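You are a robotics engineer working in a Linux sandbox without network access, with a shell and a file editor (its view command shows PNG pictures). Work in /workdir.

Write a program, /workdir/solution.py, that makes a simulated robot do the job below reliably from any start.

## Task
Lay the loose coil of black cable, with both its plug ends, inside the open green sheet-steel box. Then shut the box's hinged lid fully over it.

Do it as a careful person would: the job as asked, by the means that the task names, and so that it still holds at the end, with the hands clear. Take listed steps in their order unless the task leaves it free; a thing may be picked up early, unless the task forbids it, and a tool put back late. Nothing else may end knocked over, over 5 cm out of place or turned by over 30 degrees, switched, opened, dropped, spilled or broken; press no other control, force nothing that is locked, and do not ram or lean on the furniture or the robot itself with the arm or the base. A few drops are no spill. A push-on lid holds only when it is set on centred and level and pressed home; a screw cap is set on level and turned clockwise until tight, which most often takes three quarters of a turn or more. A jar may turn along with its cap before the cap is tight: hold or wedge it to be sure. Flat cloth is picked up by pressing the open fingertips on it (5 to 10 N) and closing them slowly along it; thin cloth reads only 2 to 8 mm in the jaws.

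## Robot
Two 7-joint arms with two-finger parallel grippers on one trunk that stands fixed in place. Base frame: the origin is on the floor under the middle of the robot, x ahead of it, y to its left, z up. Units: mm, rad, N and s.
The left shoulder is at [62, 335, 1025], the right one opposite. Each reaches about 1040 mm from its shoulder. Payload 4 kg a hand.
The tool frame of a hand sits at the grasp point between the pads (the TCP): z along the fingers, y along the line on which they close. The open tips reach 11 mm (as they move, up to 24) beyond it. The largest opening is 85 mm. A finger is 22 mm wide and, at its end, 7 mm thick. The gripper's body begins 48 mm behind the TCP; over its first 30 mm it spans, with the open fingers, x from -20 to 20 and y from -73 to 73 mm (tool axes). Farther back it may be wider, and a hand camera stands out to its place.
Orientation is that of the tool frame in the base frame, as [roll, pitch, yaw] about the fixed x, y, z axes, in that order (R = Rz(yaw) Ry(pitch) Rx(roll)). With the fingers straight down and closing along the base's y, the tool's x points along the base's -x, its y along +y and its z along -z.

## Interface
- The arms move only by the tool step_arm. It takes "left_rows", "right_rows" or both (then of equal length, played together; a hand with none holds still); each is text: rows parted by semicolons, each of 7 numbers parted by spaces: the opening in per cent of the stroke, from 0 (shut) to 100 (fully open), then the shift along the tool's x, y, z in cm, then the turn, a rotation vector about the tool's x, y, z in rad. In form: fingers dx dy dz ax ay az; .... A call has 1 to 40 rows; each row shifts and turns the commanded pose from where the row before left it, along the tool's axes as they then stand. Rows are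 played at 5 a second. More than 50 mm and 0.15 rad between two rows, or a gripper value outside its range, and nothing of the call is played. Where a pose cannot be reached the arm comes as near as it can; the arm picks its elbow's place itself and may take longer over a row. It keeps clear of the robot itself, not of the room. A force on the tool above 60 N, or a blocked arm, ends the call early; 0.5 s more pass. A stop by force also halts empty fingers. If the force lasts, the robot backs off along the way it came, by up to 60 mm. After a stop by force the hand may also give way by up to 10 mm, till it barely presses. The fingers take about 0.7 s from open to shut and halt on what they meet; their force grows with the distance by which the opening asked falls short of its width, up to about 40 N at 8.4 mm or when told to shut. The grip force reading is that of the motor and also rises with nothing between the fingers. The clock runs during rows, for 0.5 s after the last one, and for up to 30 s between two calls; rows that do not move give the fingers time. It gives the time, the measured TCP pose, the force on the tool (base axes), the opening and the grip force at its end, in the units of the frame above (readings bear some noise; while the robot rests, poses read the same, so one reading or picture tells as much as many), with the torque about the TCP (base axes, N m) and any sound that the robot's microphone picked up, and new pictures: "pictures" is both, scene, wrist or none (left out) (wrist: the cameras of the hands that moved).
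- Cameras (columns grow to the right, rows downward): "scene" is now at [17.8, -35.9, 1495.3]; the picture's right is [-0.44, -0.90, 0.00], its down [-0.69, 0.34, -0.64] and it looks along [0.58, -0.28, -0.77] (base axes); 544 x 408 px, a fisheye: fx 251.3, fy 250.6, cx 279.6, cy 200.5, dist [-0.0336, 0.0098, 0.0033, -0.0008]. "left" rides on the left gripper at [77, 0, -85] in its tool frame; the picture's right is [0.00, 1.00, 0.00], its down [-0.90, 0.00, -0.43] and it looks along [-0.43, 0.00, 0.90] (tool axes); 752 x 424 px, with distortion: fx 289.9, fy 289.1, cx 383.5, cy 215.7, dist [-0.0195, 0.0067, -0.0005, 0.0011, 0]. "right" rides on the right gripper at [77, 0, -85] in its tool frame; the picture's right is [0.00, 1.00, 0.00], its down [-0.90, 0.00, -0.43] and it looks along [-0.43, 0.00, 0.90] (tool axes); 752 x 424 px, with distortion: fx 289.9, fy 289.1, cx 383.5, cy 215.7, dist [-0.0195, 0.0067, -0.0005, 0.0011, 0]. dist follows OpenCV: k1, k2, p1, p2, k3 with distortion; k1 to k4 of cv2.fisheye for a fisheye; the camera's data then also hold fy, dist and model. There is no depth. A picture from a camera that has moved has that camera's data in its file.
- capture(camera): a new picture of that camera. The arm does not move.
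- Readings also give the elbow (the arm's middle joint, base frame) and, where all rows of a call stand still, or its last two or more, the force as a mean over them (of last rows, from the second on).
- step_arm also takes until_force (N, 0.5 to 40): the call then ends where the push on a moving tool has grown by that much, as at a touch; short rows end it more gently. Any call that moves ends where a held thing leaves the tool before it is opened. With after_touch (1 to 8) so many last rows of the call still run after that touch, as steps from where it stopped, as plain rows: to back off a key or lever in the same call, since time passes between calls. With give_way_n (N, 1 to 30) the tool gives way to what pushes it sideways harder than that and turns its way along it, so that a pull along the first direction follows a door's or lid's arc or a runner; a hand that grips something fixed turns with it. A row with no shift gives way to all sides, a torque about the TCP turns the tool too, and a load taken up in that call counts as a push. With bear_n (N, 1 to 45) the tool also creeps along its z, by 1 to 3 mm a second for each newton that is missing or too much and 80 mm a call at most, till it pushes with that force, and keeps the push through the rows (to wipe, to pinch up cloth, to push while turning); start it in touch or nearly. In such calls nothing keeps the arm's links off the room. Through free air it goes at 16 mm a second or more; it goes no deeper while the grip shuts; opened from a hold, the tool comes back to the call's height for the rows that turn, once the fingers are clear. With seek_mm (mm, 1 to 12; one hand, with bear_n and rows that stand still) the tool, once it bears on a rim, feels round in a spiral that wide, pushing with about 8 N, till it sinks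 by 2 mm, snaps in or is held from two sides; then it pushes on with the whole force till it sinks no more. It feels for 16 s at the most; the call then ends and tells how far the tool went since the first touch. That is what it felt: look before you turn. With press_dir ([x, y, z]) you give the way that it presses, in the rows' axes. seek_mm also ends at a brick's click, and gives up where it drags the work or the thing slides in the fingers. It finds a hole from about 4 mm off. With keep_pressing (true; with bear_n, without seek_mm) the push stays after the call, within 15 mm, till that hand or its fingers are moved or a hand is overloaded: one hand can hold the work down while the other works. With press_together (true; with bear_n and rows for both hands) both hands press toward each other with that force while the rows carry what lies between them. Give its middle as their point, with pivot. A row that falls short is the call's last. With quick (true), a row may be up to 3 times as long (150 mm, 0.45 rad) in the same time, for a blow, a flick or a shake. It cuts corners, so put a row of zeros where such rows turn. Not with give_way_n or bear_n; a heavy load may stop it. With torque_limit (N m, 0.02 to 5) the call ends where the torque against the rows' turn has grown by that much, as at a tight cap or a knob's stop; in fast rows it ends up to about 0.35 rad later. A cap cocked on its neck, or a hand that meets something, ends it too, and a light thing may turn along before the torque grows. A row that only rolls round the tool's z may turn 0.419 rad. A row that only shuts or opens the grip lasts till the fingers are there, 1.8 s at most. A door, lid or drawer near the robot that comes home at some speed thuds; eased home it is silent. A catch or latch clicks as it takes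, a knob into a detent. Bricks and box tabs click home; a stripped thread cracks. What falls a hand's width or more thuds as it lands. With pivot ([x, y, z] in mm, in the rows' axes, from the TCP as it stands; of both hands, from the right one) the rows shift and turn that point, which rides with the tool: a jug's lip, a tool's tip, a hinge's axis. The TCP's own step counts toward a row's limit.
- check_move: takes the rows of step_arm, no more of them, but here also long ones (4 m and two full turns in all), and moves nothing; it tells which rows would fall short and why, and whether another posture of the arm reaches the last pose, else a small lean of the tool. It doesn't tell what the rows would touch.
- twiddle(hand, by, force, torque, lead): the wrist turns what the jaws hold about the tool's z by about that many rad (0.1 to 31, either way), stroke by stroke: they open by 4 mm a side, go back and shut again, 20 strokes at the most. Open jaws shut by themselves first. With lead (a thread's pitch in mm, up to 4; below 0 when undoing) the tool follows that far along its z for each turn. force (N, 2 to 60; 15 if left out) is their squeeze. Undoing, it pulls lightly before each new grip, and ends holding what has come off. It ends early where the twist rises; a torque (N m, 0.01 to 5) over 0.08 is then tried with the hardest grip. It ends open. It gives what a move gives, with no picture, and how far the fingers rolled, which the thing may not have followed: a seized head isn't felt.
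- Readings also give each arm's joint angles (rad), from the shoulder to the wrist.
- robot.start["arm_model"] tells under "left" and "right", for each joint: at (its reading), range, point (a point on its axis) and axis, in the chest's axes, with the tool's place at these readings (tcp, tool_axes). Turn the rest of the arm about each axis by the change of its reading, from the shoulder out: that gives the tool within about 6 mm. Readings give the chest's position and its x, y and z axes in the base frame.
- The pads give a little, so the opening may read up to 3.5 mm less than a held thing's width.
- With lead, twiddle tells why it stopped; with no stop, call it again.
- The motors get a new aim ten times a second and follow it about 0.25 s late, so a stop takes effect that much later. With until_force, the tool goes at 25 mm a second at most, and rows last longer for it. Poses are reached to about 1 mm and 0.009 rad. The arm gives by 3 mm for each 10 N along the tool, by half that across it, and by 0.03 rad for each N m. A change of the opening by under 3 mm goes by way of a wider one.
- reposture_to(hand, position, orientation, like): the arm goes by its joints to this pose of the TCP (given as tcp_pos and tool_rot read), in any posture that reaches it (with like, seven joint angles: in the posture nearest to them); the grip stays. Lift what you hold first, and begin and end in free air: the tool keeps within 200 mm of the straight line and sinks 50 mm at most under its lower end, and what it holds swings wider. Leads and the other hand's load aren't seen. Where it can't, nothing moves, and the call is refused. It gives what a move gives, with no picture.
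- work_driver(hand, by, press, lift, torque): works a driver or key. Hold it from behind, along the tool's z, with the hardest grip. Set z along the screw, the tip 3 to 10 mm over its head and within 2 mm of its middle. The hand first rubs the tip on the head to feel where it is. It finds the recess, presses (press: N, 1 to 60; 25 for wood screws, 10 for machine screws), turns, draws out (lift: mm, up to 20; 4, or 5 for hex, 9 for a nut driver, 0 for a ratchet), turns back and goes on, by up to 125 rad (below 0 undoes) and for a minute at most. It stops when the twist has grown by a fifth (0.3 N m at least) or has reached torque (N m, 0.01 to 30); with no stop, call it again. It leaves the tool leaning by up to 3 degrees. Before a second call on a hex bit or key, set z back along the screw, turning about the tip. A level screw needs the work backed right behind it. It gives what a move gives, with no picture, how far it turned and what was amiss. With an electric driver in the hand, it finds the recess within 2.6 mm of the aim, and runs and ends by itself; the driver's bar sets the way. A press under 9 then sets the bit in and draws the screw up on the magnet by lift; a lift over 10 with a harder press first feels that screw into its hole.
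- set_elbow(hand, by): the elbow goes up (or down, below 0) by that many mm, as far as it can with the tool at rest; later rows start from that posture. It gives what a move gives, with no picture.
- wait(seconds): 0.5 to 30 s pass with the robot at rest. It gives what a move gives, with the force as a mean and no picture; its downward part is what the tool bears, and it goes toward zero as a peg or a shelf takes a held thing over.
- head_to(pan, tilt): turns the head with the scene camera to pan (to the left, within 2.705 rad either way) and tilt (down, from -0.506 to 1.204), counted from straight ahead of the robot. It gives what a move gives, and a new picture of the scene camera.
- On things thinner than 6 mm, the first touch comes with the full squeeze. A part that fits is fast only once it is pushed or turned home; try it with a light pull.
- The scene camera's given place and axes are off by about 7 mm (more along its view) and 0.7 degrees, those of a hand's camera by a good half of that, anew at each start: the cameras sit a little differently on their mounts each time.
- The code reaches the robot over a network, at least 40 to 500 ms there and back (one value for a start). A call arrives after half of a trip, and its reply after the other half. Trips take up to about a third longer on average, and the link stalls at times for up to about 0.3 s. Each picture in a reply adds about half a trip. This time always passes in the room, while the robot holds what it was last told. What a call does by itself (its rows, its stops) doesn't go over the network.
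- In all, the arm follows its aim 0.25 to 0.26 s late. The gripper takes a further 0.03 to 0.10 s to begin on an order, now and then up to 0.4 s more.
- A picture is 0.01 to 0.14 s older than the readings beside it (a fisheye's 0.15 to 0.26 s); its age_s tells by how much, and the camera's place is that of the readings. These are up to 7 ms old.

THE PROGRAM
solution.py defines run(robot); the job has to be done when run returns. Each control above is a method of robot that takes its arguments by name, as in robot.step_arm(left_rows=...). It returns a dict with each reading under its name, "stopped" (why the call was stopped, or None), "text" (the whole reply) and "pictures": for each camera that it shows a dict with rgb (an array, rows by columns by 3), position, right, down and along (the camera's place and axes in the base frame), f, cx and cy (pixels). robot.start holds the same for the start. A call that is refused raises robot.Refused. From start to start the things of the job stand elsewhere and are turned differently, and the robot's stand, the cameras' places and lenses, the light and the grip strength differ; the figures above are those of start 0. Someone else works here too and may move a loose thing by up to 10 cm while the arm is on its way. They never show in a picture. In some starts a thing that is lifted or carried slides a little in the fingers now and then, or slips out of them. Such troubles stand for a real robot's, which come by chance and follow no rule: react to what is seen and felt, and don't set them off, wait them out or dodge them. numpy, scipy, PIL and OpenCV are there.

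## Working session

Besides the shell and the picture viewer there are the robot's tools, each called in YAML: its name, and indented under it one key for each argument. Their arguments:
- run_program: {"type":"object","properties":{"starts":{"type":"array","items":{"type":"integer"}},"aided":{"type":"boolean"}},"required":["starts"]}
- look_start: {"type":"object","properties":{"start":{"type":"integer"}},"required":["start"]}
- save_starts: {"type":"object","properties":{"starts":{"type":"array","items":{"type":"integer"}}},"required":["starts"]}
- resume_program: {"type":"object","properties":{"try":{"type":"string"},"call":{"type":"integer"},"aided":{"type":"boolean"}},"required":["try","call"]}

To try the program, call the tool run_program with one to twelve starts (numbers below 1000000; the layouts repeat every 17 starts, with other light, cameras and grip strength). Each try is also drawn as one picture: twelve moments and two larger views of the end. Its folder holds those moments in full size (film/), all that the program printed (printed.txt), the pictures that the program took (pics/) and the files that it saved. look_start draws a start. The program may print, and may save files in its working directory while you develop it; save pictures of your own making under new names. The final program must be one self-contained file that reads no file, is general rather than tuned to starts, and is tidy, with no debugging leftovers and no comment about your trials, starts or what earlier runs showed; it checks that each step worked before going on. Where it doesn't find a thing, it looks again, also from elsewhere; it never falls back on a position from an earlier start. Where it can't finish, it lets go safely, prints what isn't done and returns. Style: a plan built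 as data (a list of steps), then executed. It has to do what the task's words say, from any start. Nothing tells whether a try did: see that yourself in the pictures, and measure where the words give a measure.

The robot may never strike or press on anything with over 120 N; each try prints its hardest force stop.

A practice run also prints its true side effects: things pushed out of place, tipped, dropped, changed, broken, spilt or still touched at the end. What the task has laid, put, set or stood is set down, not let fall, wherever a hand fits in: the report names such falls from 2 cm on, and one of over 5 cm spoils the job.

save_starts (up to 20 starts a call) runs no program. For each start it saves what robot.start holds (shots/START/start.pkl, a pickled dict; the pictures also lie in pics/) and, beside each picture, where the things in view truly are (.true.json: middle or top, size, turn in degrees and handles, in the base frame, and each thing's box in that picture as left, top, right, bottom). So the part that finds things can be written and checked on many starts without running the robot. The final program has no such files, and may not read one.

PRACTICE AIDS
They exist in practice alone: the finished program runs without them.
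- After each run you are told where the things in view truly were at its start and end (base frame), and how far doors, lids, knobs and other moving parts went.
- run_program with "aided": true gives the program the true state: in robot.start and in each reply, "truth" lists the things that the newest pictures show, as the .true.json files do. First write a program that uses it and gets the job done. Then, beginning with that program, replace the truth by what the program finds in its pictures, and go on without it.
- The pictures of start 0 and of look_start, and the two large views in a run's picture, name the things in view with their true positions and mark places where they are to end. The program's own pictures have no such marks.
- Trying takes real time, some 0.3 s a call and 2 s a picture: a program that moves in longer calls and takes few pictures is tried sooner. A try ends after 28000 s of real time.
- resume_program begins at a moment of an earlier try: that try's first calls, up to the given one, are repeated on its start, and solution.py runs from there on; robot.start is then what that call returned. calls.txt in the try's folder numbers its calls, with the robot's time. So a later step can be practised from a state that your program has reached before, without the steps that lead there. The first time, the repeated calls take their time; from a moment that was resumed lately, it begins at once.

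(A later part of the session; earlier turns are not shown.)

View /tmp/m_scene0.png

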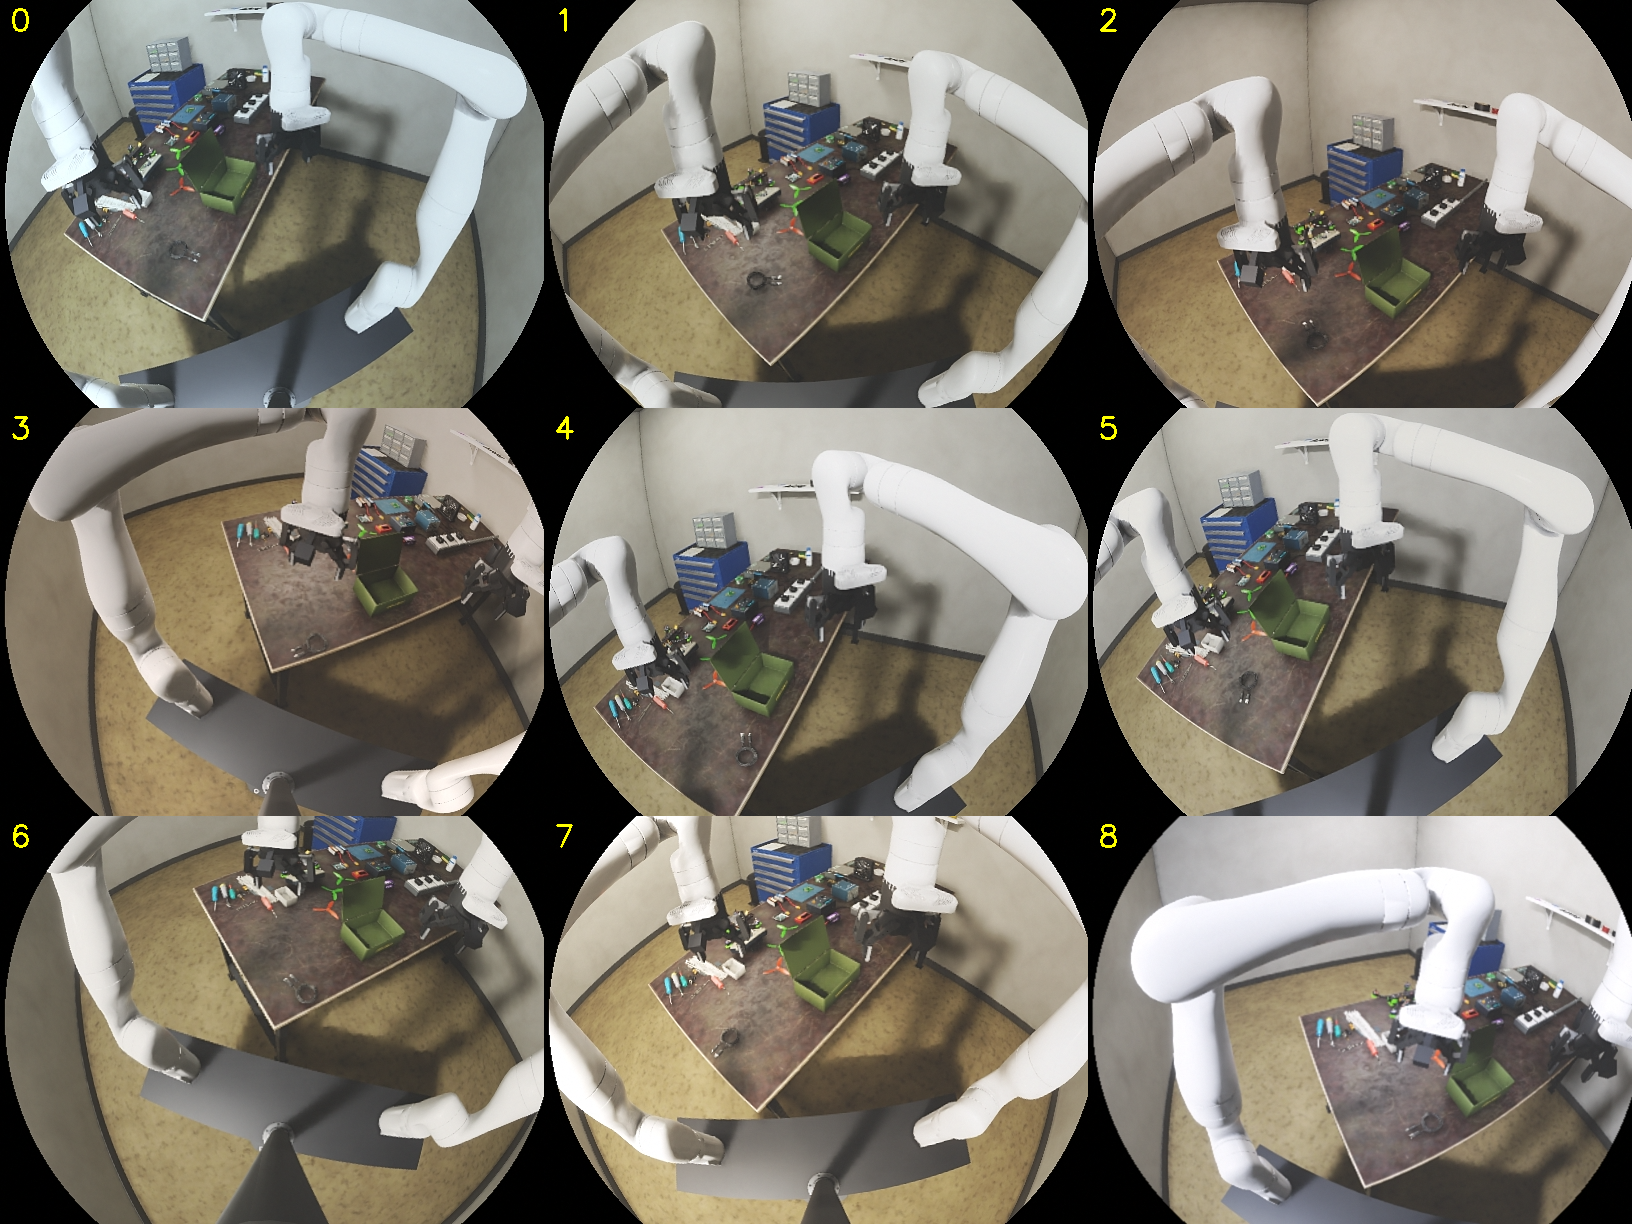

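View /tmp/m_scene1.png

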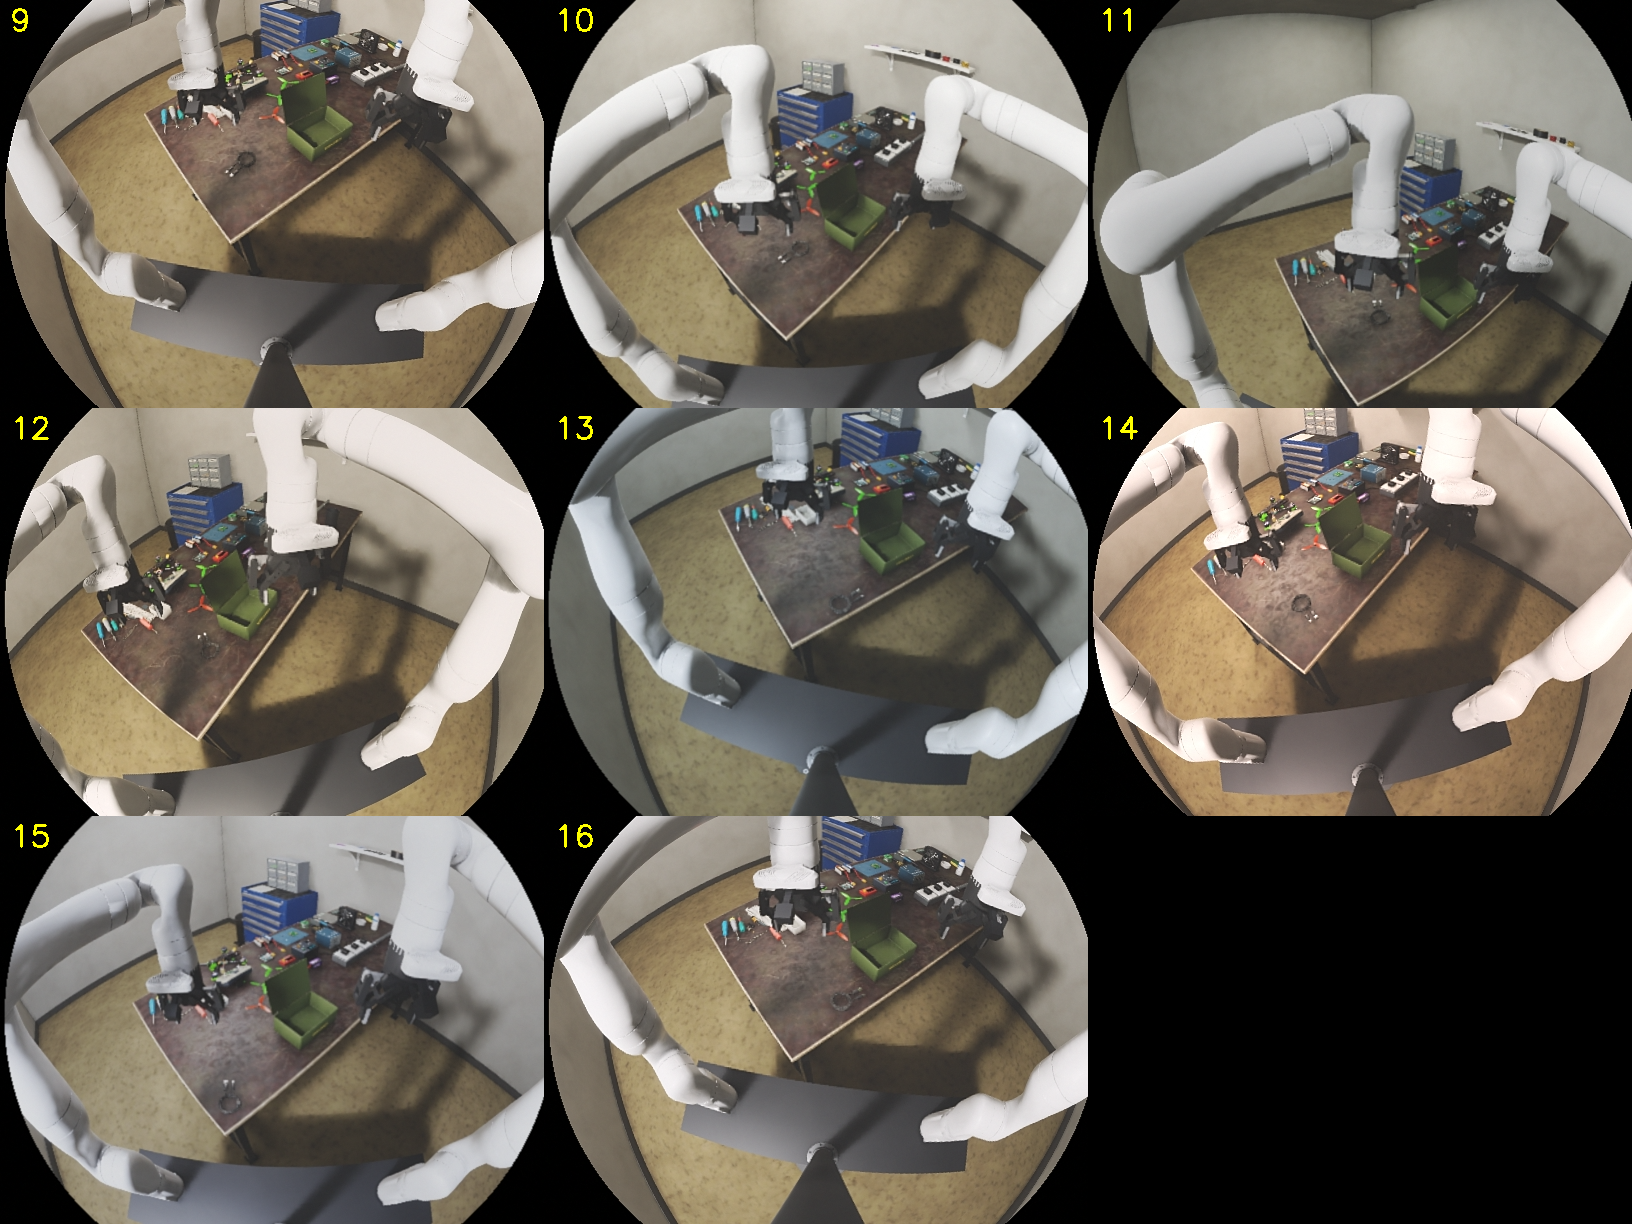

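View /tmp/m_left0.png

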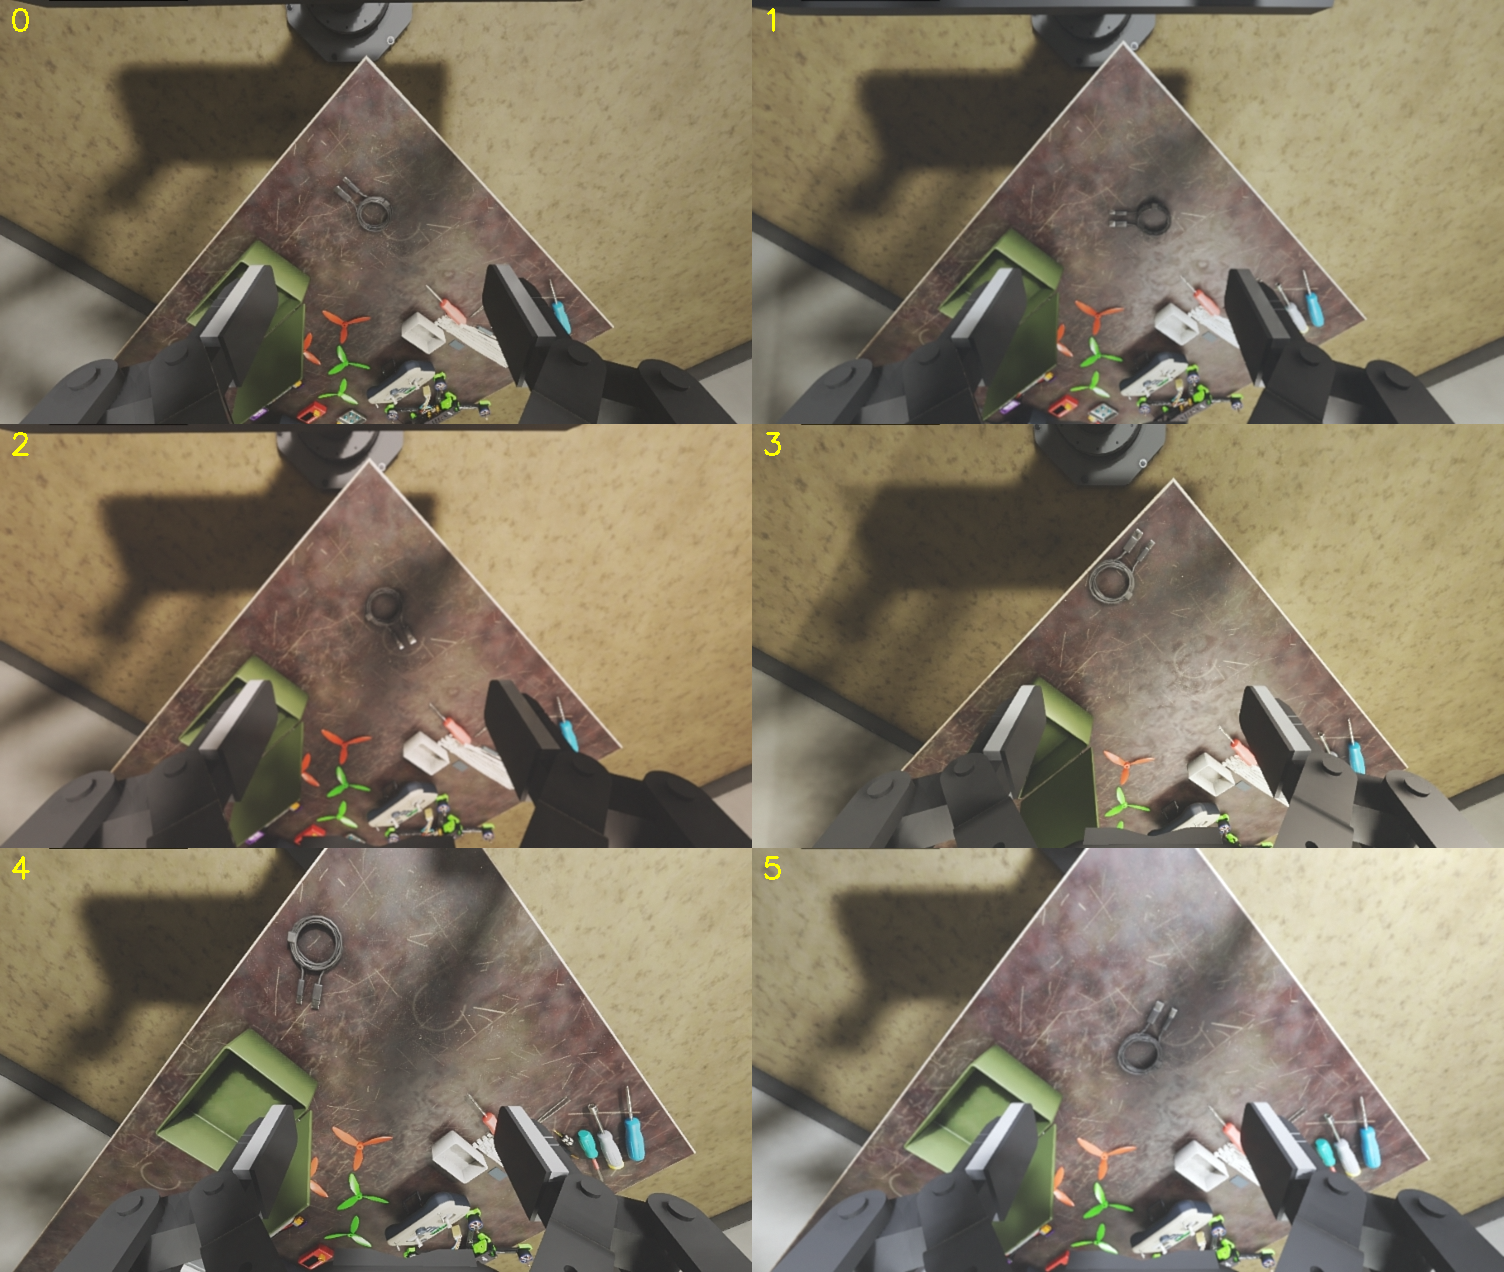

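View /tmp/m_right1.png

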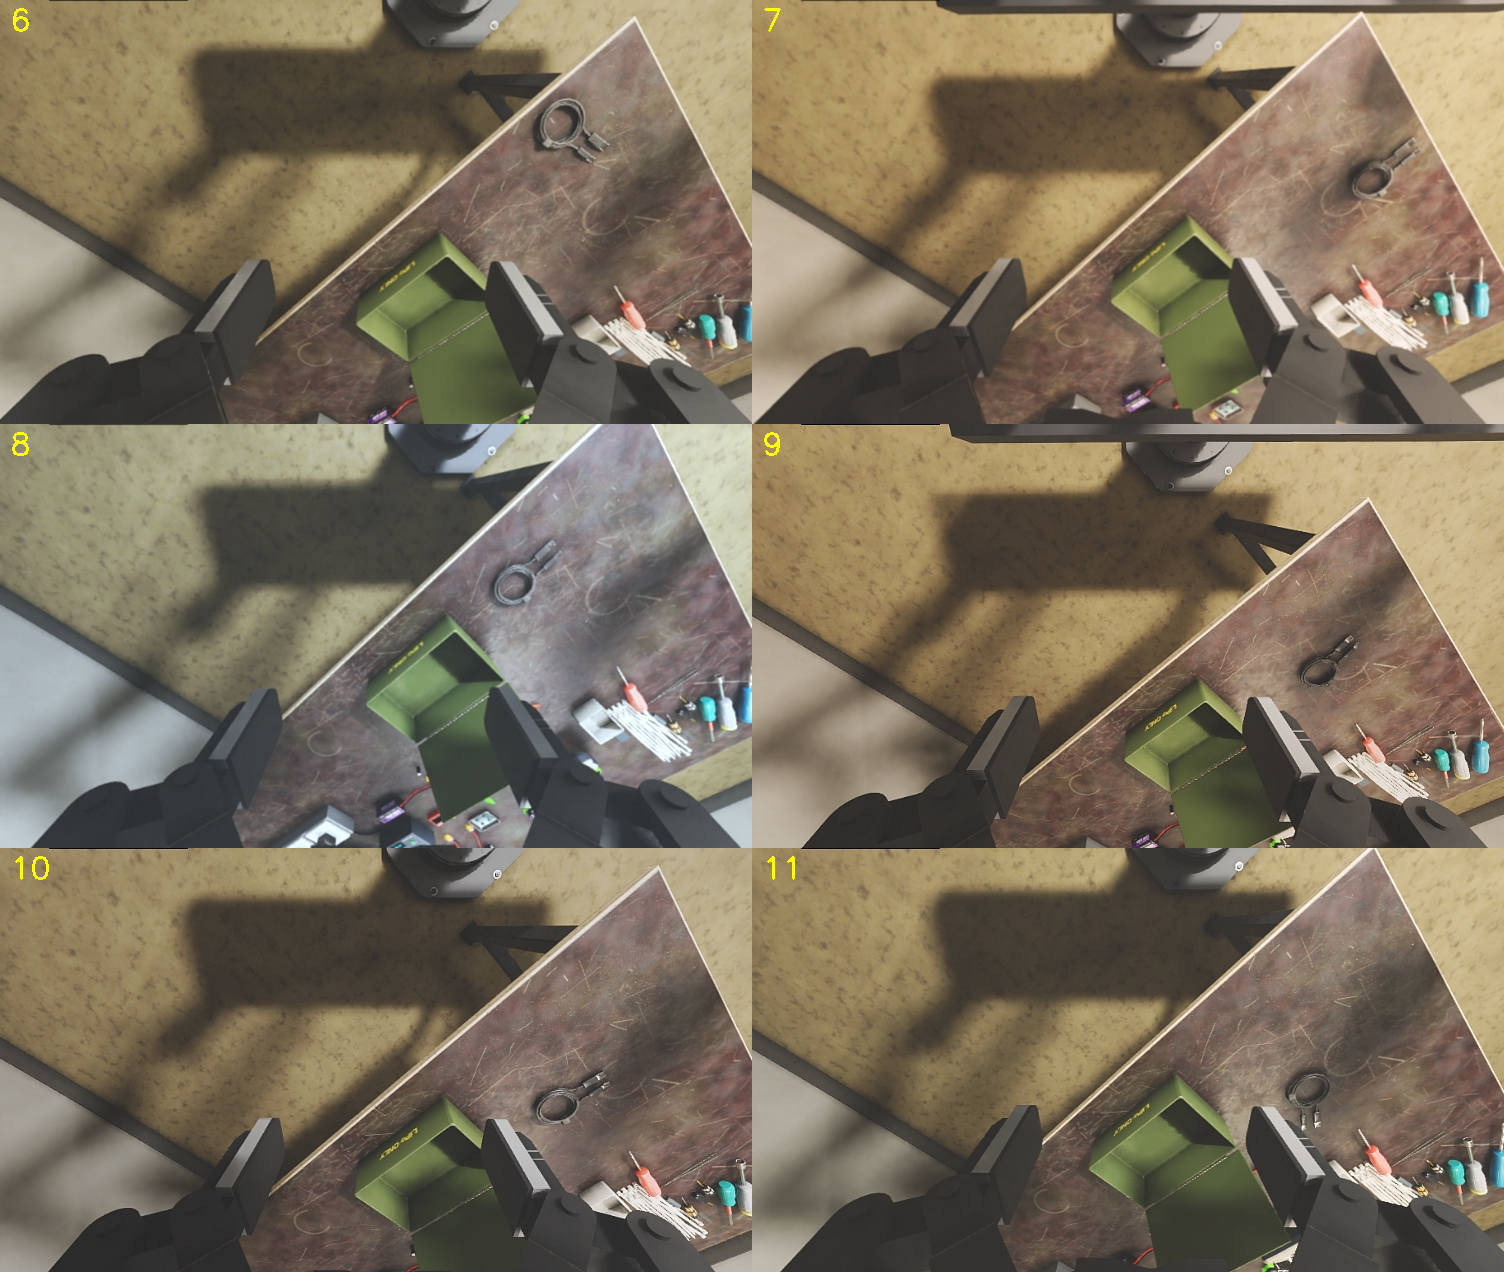

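```bash
mkdir -p /workdir/dev; cd /workdir; cat > dev/base.py <<'E'
import numpy as np, cv2, pickle
from scipy.spatial.transform import Rotation as Rot
def unit(v):
    v=np.asarray(v,float); return v/np.linalg.norm(v)
def frame(z,xhint):
    z=unit(z); x=unit(np.asarray(xhint,float)-z*np.dot(xhint,z)); return np.column_stack([x,np.cross(z,x),z])
class Bot:
    def __init__(s,robot):
        s.r=robot; s.last=robot.start; s.grip={'left':100,'right':100}; s.n=0
        s.truth={t['name']:t for t in robot.start.get('truth',[])} if isinstance(robot.start.get('truth',[]),list) else robot.start.get('truth')
    def pose(s,h):
        return np.array(s.last[h+'_tcp_pos'],float), Rot.from_euler('xyz',s.last[h+'_tool_rot']).as_matrix()
    def rows(s,h,way,step=35,turn=0.12,grip=None):
        p,R=s.pose(h); out=[]
        g=s.grip[h] if grip is None else grip
        for q,Q in way:
            q=np.asarray(q,float)
            rv=Rot.from_matrix(R.T@Q).as_rotvec()
            n=max(1,int(np.ceil(max(np.linalg.norm(q-p)/step,np.linalg.norm(rv)/turn))))
            for i in range(n):
                d=(R@Rot.from_rotvec(rv*i/n).as_matrix()).T@(q-p)/n/10
                out.append('%.1f %.4f %.4f %.4f %.5f %.5f %.5f'%(g,*d,*(rv/n)))
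            p,R=q,Q
        return out
    def go(s,h,way,step=35,turn=0.12,grip=None,**kw):
        rows=s.rows(h,way,step,turn,grip)
        if grip is not None: s.grip[h]=grip
        while rows:
            k=dict(kw)
            if len(rows)>40: k.pop('pictures',None)
            s.last=s.r.step_arm(**{h+'_rows':';'.join(rows[:40])},**k); rows=rows[40:]
            if s.last['stopped']: print('STOP',s.last['stopped']); break
        p,R=s.pose(h)
        print(h,'at',p,'err',np.round(np.linalg.norm(p-way[-1][0]),1),np.round(Rot.from_matrix(R.T@way[-1][1]).magnitude(),3),'q',s.last[h+'_joint angles'],'F',s.last[h+'_wrist_force'],'w',s.last[h+'_width'],'t',s.last['t'])
        return s.last
    def check(s,h,way):
        rows=s.rows(h,way,1000,3)
        r=s.r.check_move(**{h+'_rows':';'.join(rows)})
        return r
E
cat > dev/explore1.py <<'E'
def run(robot):
    print(robot.start['truth'])
    b=Bot(robot)
    c=np.array([693,-156,783.]); u=unit([1,-1,0]); v=unit([1,1,0]); Z=np.array([0,0,1.])
    cab=np.array([500,92,787.])
    D=frame(-Z,[-1,0,0])
    r=b.check('left',[([900,-200,1000],D)]); print({k:v for k,v in r.items() if k!='pictures'})
    r=b.check('left',[([500,90,1000],D)]); print({k:v for k,v in r.items() if k!='pictures'})
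    r=b.go('left',[([470,92,950],D)],pictures='wrist'); print(r['text']); print(r.keys())
    b.go('left',[([490,92,860],D)],pictures='wrist')
    # side view of the box
    S=frame(u*0.6-Z*0.8,-u)
    b.go('left',[([500,92,1000],D),(c-u*230+v*70+Z*190,S)],pictures='wrist')
    S=frame(u*0.8-Z*0.6,-u)
    b.go('left',[(c-u*200+v*110+Z*160,S)],pictures='wrist')
    S=frame(u*0.8-Z*0.6-v*0.4,-u)
    b.go('left',[(c-u*170+v*230+Z*190,S)],pictures='wrist')
    S=frame(u*0.4-Z*0.8-v*0.5,-u)
    b.go('left',[(c-u*100+v*250+Z*260,S)],pictures='wrist')
    b.go('left',[([400,200,1100],D)])
    S=frame(-Z+0.2*v,[-1,-0.3,0])
    b.go('right',[(c-v*70+Z*250-u*30,S)],pictures='both')
    S=frame(-Z+0.5*v,[-1,-0.3,0])
    b.go('right',[(c-v*130+Z*170-u*30,S)],pictures='both')
    r=robot.capture(camera='right'); print(r.keys(), r['text'])
    r=robot.head_to(pan=-0.1,tilt=0.8); print(r.keys(), r['text'])
E
cat dev/base.py dev/explore1.py > solution.py
```

```text
(no output)
```

run_program:
  starts: [0]
  aided: true

```text
start 0: the program ran to its end; ended at 22 s after 13 calls; force stops 0; side effects: none; picture: runs/002_start0/film.png
truly, at the start (base frame, mm): coiled cable middle [500.0, 92.0, 787.0], turned -135.0 degrees; steel battery box top [693.0, -156.0, 783.0], turned -45.0 degrees; battery box lid middle [759.0, -89.0, 927.0], turned to 105.0 degrees (shut 0.0, open 105.0)
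truly, at the end (base frame, mm): coiled cable middle [500.0, 92.0, 787.0], turned -135.0 degrees; steel battery box top [693.0, -156.0, 783.0], turned -45.0 degrees; battery box lid middle [759.0, -89.0, 927.0], turned to 105.0 degrees (shut 0.0, open 105.0); steel battery box middle [693.0, -156.0, 817.0], turned -45.0 degrees; orange left-turning propeller middle [796.0, 18.0, 783.0], turned -126.0 degrees; orange right-turning propeller middle [886.0, -93.0, 783.0], turned -89.0 degrees; capacitor middle [970.0, -163.0, 790.0], turned -125.0 degrees
truly, parts that move: battery box lid turns from 0 (shut) to 105 (open) degrees: 105 at the start, 105 to 105 on the way, 105 at the end; beeper switch turns from -16 (shut) to 16 (open) degrees: -16 at the start, -16 to -16 on the way, -16 at the end; transmitter model wheel turns from 0 (shut) to 360 (open) degrees: -0 at the start, -0 to -0 on the way, -0 at the end; roll stick turns from 0 (shut) to 22 (open) degrees: -0 at the start, -0 to -0 on the way, -0 at the end; transmitter select key slides from 0 (shut) to 1 (open) mm: -0 at the start, -0 to -0 on the way, -0 at the end; arm switch turns from -16 (shut) to 16 (open) degrees: -16 at the start, -16 to -16 on the way, -16 at the end; pitch stick turns from 0 (shut) to 24 (open) degrees: -0.1 at the start, -0.1 to -0.1 on the way, -0.1 at the end; transmitter back key slides from 0 (shut) to 1 (open) mm: -0 at the start, -0 to -0 on the way, -0 at the end
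t_elbow', 'right_tcp_pos', 'right_tool_rot', 'right_wrist_force', 'right_moment', 'right_width', 'right_grasp_force', 'right_joint angles', 'right_elbow', "left joints allow a turn about the tool's z of", 'chest position', 'chest axes', 'head pan, tilt', 'truth', 'pictures'])
left at [490.8  92.1 860.9] err 1.2 0.001 q [0.407, 0.634, -0.152, 1.613, 0.113, 0.904, 2.543] F [0.2, -0.3, 0.7] w 85.3 t 3.8
left at [578.4  55.8 973.8] err 1.7 0.004 q [-0.234, 0.552, -0.86, 1.806, 0.553, 0.368, 3.056] F [-0.7, -0.7, 0.2] w 85.3 t 7.0
left at [629.7  64.3 942.4] err 1.3 0.004 q [-0.19, 0.642, -0.595, 1.943, 0.775, -0.213, 2.943] F [-0.3, -1.0, 0.0] w 85.3 t 8.3
left at [735.4 127.1 972.6] err 0.5 0.005 q [-0.522, 1.541, -1.894, 1.189, 1.114, 1.063, 3.061] F [-0.5, -0.8, 0.3] w 85.3 t 10.6
left at [751.  117.2 990.7] err 75.5 0.331 q [-0.241, 1.66, -2.506, 0.942, 1.632, 1.569, 3.061] F [0.4, -0.2, 0.0] w 85.3 t 12.7
left at [ 400.   199.3 1099.1] err 1.1 0.009 q [-0.529, 0.764, -1.864, 1.532, 0.757, 1.805, 1.909] F [0.8, -0.5, -0.8] w 85.3 t 15.8
right at [ 622.  -184.3 1033.5] err 0.6 0.006 q [-0.309, 0.787, -1.147, 1.152, 0.679, 1.396, 2.745] F [-0.3, -0.2, -1.6] w 85.1 t 18.7
right at [ 581.1 -226.3  953.1] err 1.3 0.006 q [-0.761, 0.892, -1.433, 1.751, 0.96, 0.89, 2.503] F [-1.3, 0.9, -0.3] w 85.1 t 20.8
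dict_keys(['stopped', 'text', 'taken', 'truth', 'pictures']) taken
dict_keys(['stopped', 'text', 't', 'left_tcp_pos', 'left_tool_rot', 'left_wrist_force', 'left_moment', 'left_width', 'left_grasp_force', 'left_joint angles', 'left_elbow', 'right_tcp_pos', 'right_tool_rot', 'right_wrist_force', 'right_moment', 'right_width', 'right_grasp_force', 'right_joint angles', 'right_elbow', 'chest position', 'chest axes', 'head pan, tilt', 'truth', 'pictures']) t: 22.4
left_tcp_pos: [400.3, 199.1, 1099.4]
left_tool_rot: [3.135, 0.005, -3.138]
left_wrist_force: [-0.7, -0.1, 0.1]
left_moment: [0.0, -0.01, -0.01]
left_width: 85.3
left_grasp_force: 0.1
left_joint angles: [-0.527, 0.764, -1.864, 1.529, 0.757, 1.806, 1.911]
left_elbow: [300.8, 484.5, 1332.2]
right_tcp_pos: [581.0, -226.3, 953.2]
right_tool_rot: [2.894, 0.394, -2.943]
right_wrist_force: [0.7, 0.4, 0.6]
right_moment: [0.01, -0.02, -0.01]
right_width: 85.1
right_grasp_force: 0.1
right_joint angles: [-0.761, 0.892, -1.433, 1.752, 0.96, 0.89, 2.503]
right_elbow: [287.5, -560.8, 1294.0]
chest position: [0.1, -0.0, 1024.8]
chest axes: [[1.0, 0.0, 0.0], [0.0, 1.0, 0.0], [0.0, 0.0, 1.0]]
head pan, tilt: [-0.101, 0.799]
```

```bash
cd /workdir; ls runs/002_start0 runs/002_start0/*/; cat runs/002_start0/printed.txt | head -60; cat runs/002_start0/calls.txt | cut -c1-200
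```

```text
runs/002_start0:
calls.txt
film
film.png
pics
printed.txt
solution.py

runs/002_start0/film/:
00_0s.png
01_7s.png
02_7s.png
03_13s.png
04_13s.png
05_19s.png
06_19s.png
07_21s.png
08_21s.png
09_22s.png
10_22s.png
11_22s.png

runs/002_start0/pics/:
000_left.json
000_left.png
000_right.json
000_right.png
000_scene.json
000_scene.png
003_left.json
003_left.png
004_left.json
004_left.png
005_left.json
005_left.png
007_left.json
007_left.png
008_left.json
008_left.png
009_left.json
009_left.png
012_right.json
012_right.png
012_scene.json
012_scene.png
013_right.json
013_right.png
013_scene.json
013_scene.png
014_right.json
014_right.png
015_scene.json
015_scene.png
[{'name': 'coiled cable', 'centre': [500.0, 92.0, 787.0], 'size': [112.0, 69.0, 14.0], 'yaw': -135.0, 'tilt': 0, 'foot_top_z': [780.0, 794.0]}, {'name': 'steel battery box', 'top': [693.0, -156.0, 783.0], 'size': [196.0, 126.0], 'yaw': -45.0}, {'name': 'battery box lid', 'centre': [759.0, -89.0, 927.0], 'handles': [[785.0, -63.0, 961.0]], 'moves': 'turns', 'axis': [-0.71, 0.71, 0.0], 'pivot': [744.0, -105.0, 856.0], 'now': 105.0, 'shut_open': [0.0, 105.0]}]
{'stopped': None, 'text': 'left hand would fall short: row 1 (row 1: joint 6 at its end (1 is at the shoulder); short by 399.0 mm and 0.0 rad; no clear posture reaches the last pose from here)', 'left hand would fall short': 'row 1 (row 1: joint 6 at its end (1 is at the shoulder); short by 399.0 mm and 0.0 rad; no clear posture reaches the last pose from here)', 'truth': [{'name': 'coiled cable', 'centre': [500.0, 92.0, 787.0], 'size': [112.0, 69.0, 14.0], 'yaw': -135.0, 'tilt': 0, 'foot_top_z': [780.0, 794.0]}, {'name': 'steel battery box', 'top': [693.0, -156.0, 783.0], 'size': [196.0, 126.0], 'yaw': -45.0}, {'name': 'battery box lid', 'centre': [759.0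, -89.0, 927.0], 'handles': [[785.0, -63.0, 961.0]], 'moves': 'turns', 'axis': [-0.71, 0.71, 0.0], 'pivot': [744.0, -105.0, 856.0], 'now': 105.0, 'shut_open': [0.0, 105.0]}]}
{'stopped': None, 'text': 'every row is in reach', 'every row is in reach': '', 'truth': [{'name': 'coiled cable', 'centre': [500.0, 92.0, 787.0], 'size': [112.0, 69.0, 14.0], 'yaw': -135.0, 'tilt': 0, 'foot_top_z': [780.0, 794.0]}, {'name': 'steel battery box', 'top': [693.0, -156.0, 783.0], 'size': [196.0, 126.0], 'yaw': -45.0}, {'name': 'battery box lid', 'centre': [759.0, -89.0, 927.0], 'handles': [[785.0, -63.0, 961.0]], 'moves': 'turns', 'axis': [-0.71, 0.71, 0.0], 'pivot': [744.0, -105.0, 856.0], 'now': 105.0, 'shut_open': [0.0, 105.0]}]}
left at [469.8  91.8 949.5] err 0.6 0.002 q [0.424, 0.483, -0.152, 1.552, 0.079, 1.114, 2.55] F [-0.7, 0.0, 0.4] w 85.3 t 2.5
t: 2.5
left_tcp_pos: [469.8, 91.8, 949.5]
left_tool_rot: [3.142, -0.002, -3.141]
left_wrist_force: [-0.7, 0.0, 0.4]
left_moment: [-0.01, 0.0, 0.02]
left_width: 85.3
left_grasp_force: 0.2
left_joint angles: [0.424, 0.483, -0.152, 1.552, 0.079, 1.114, 2.55]
left_elbow: [240.6, 256.5, 1398.7]
right_tcp_pos: [391.5, -241.1, 1127.0]
right_tool_rot: [-3.141, 0.0, 3.142]
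right_wrist_force: [0.0, 0.5, -0.5]
right_moment: [0.01, 0.01, 0.0]
right_width: 85.1
right_grasp_force: 0.0
right_joint angles: [-0.798, 0.293, -1.396, 1.501, 0.29, 1.588, 2.555]
right_elbow: [133.1, -419.1, 1428.0]
left joints allow a turn about the tool's z of: [1.396, -6.283]
chest position: [-0.0, -0.0, 1024.8]
chest axes: [[1.0, 0.0, 0.0001], [0.0, 1.0, 0.0], [-0.0001, 0.0, 1.0]]
head pan, tilt: [-0.454, 0.876]
dict_keys(['stopped', 'text', 't', 'left_tcp_pos', 'left_tool_rot', 'left_wrist_force', 'left_moment', 'left_width', 'left_grasp_force', 'left_joint angles', 'left_elbow', 'right_tcp_pos', 'right_tool_rot', 'right_wrist_force', 'right_moment', 'right_width', 'right_grasp_force', 'right_joint angles', 'right_elbow', "left joints allow a turn about the tool's z of", 'chest position', 'chest axes', 'head pan, tilt', 'truth', 'pictures'])
left at [490.8  92.1 860.9] err 1.2 0.001 q [0.407, 0.634, -0.152, 1.613, 0.113, 0.904, 2.543] F [0.2, -0.3, 0.7] w 85.3 t 3.8
left at [578.4  55.8 973.8] err 1.7 0.004 q [-0.234, 0.552, -0.86, 1.806, 0.553, 0.368, 3.056] F [-0.7, -0.7, 0.2] w 85.3 t 7.0
left at [629.7  64.3 942.4] err 1.3 0.004 q [-0.19, 0.642, -0.595, 1.943, 0.775, -0.213, 2.943] F [-0.3, -1.0, 0.0] w 85.3 t 8.3
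left at [735.4 127.1 972.6] err 0.5 0.005 q [-0.522, 1.541, -1.894, 1.189, 1.114, 1.063, 3.061] F [-0.5, -0.8, 0.3] w 85.3 t 10.6
left at [751.  117.2 990.7] err 75.5 0.331 q [-0.241, 1.66, -2.506, 0.942, 1.632, 1.569, 3.061] F [0.4, -0.2, 0.0] w 85.3 t 12.7
left at [ 400.   199.3 1099.1] err 1.1 0.009 q [-0.529, 0.764, -1.864, 1.532, 0.757, 1.805, 1.909] F [0.8, -0.5, -0.8] w 85.3 t 15.8
right at [ 622.  -184.3 1033.5] err 0.6 0.006 q [-0.309, 0.787, -1.147, 1.152, 0.679, 1.396, 2.745] F [-0.3, -0.2, -1.6] w 85.1 t 18.7
right at [ 581.1 -226.3  953.1] err 1.3 0.006 q [-0.761, 0.892, -1.433, 1.751, 0.96, 0.89, 2.503] F [-1.3, 0.9, -0.3] w 85.1 t 20.8
dict_keys(['stopped', 'text', 'taken', 'truth', 'pictures']) taken
dict_keys(['stopped', 'text', 't', 'left_tcp_pos', 'left_tool_rot', 'left_wrist_force', 'left_moment', 'left_width', 'left_grasp_force', 'left_joint angles', 'left_elbow', 'right_tcp_pos', 'right_tool_rot', 'right_wrist_force', 'right_moment', 'right_width', 'right_grasp_force', 'right_joint angles', 'right_elbow', 'chest position', 'chest axes', 'head pan, tilt', 'truth', 'pictures']) t: 22.4
left_tcp_pos: [400.3, 199.1, 1099.4]
left_tool_rot: [3.135, 0.005, -3.138]
left_wrist_force: [-0.7, -0.1, 0.1]
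left_moment: [0.0, -0.01, -0.01]
left_width: 85.3
left_grasp_force: 0.1
left_joint angles: [-0.527, 0.764, -1.864, 1.529, 0.757, 1.806, 1.911]
left_elbow: [300.8, 484.5, 1332.2]
right_tcp_pos: [581.0, -226.3, 953.2]
right_tool_rot: [2.894, 0.394, -2.943]
right_wrist_force: [0.7, 0.4, 0.6]
right_moment: [0.01, -0.02, -0.01]
right_width: 85.1
right_grasp_force: 0.1
right_joint angles: [-0.761, 0.892, -1.433, 1.752, 0.96, 0.89, 2.503]
right_elbow: [287.5, -560.8, 1294.0]
chest position: [0.1, -0.0, 1024.8]
chest axes: [[1.0, 0.0, 0.0], [0.0, 1.0, 0.0], [0.0, 0.0, 1.0]]
head pan, tilt: [-0.101, 0.799]
1 0.2 s check_move
2 0.3 s check_move
3 2.5 s step_arm
4 3.8 s step_arm
5 7.0 s step_arm
6 8.3 s step_arm
7 10.6 s step_arm
8 12.7 s step_arm
9 15.8 s step_arm
10 18.7 s step_arm
11 20.8 s step_arm
12 21.0 s capture
13 22.4 s head_to
```

View /workdir/runs/002_start0/film.png

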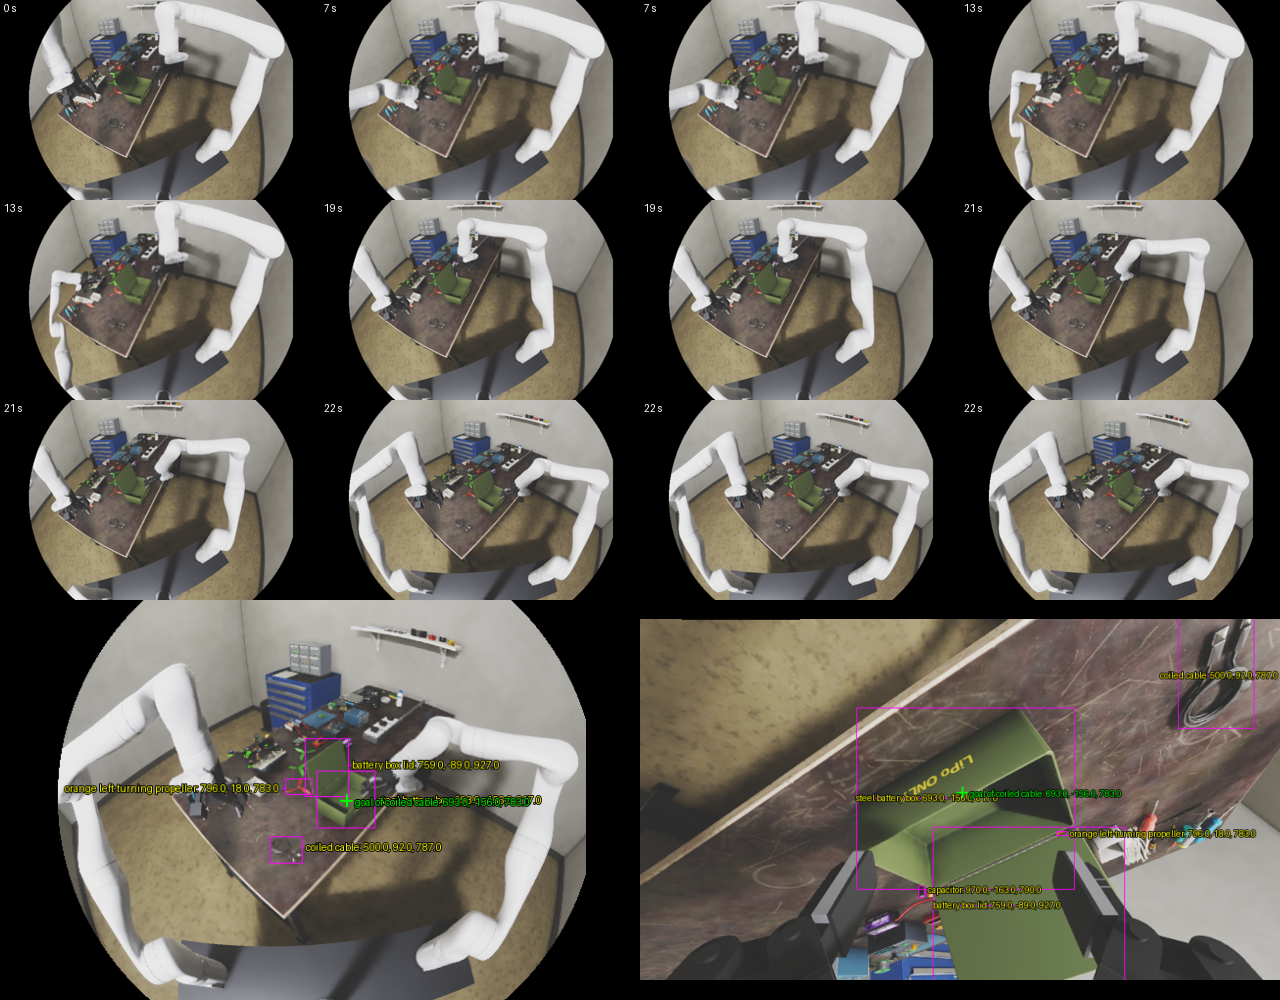

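```bash
cd /workdir; cat > dev/mont.py <<'E'
import sys,cv2,numpy as np
out=sys.argv[1]; n=int(sys.argv[2]); fs=sys.argv[3:]
ims=[cv2.imread(f) for f in fs]
H=max(i.shape[0] for i in ims); W=max(i.shape[1] for i in ims)
o=[]
for f,i in zip(fs,ims):
    c=np.zeros((H,W,3),np.uint8); c[:i.shape[0],:i.shape[1]]=i
    cv2.putText(c,'/'.join(f.split('/')[-3:]).replace('/pics',''),(5,15),0,0.5,(0,255,255),1); o.append(c)
while len(o)%n: o.append(o[0]*0)
cv2.imwrite(out,np.vstack([np.hstack(o[i:i+n]) for i in range(0,len(o),n)]))
E
P=runs/002_start0/pics; python3 dev/mont.py /tmp/a.png 2 $P/003_left.png $P/004_left.png $P/005_left.png $P/007_left.png $P/008_left.png $P/009_left.png $P/012_right.png $P/013_right.png
```

```text
(no output)
```

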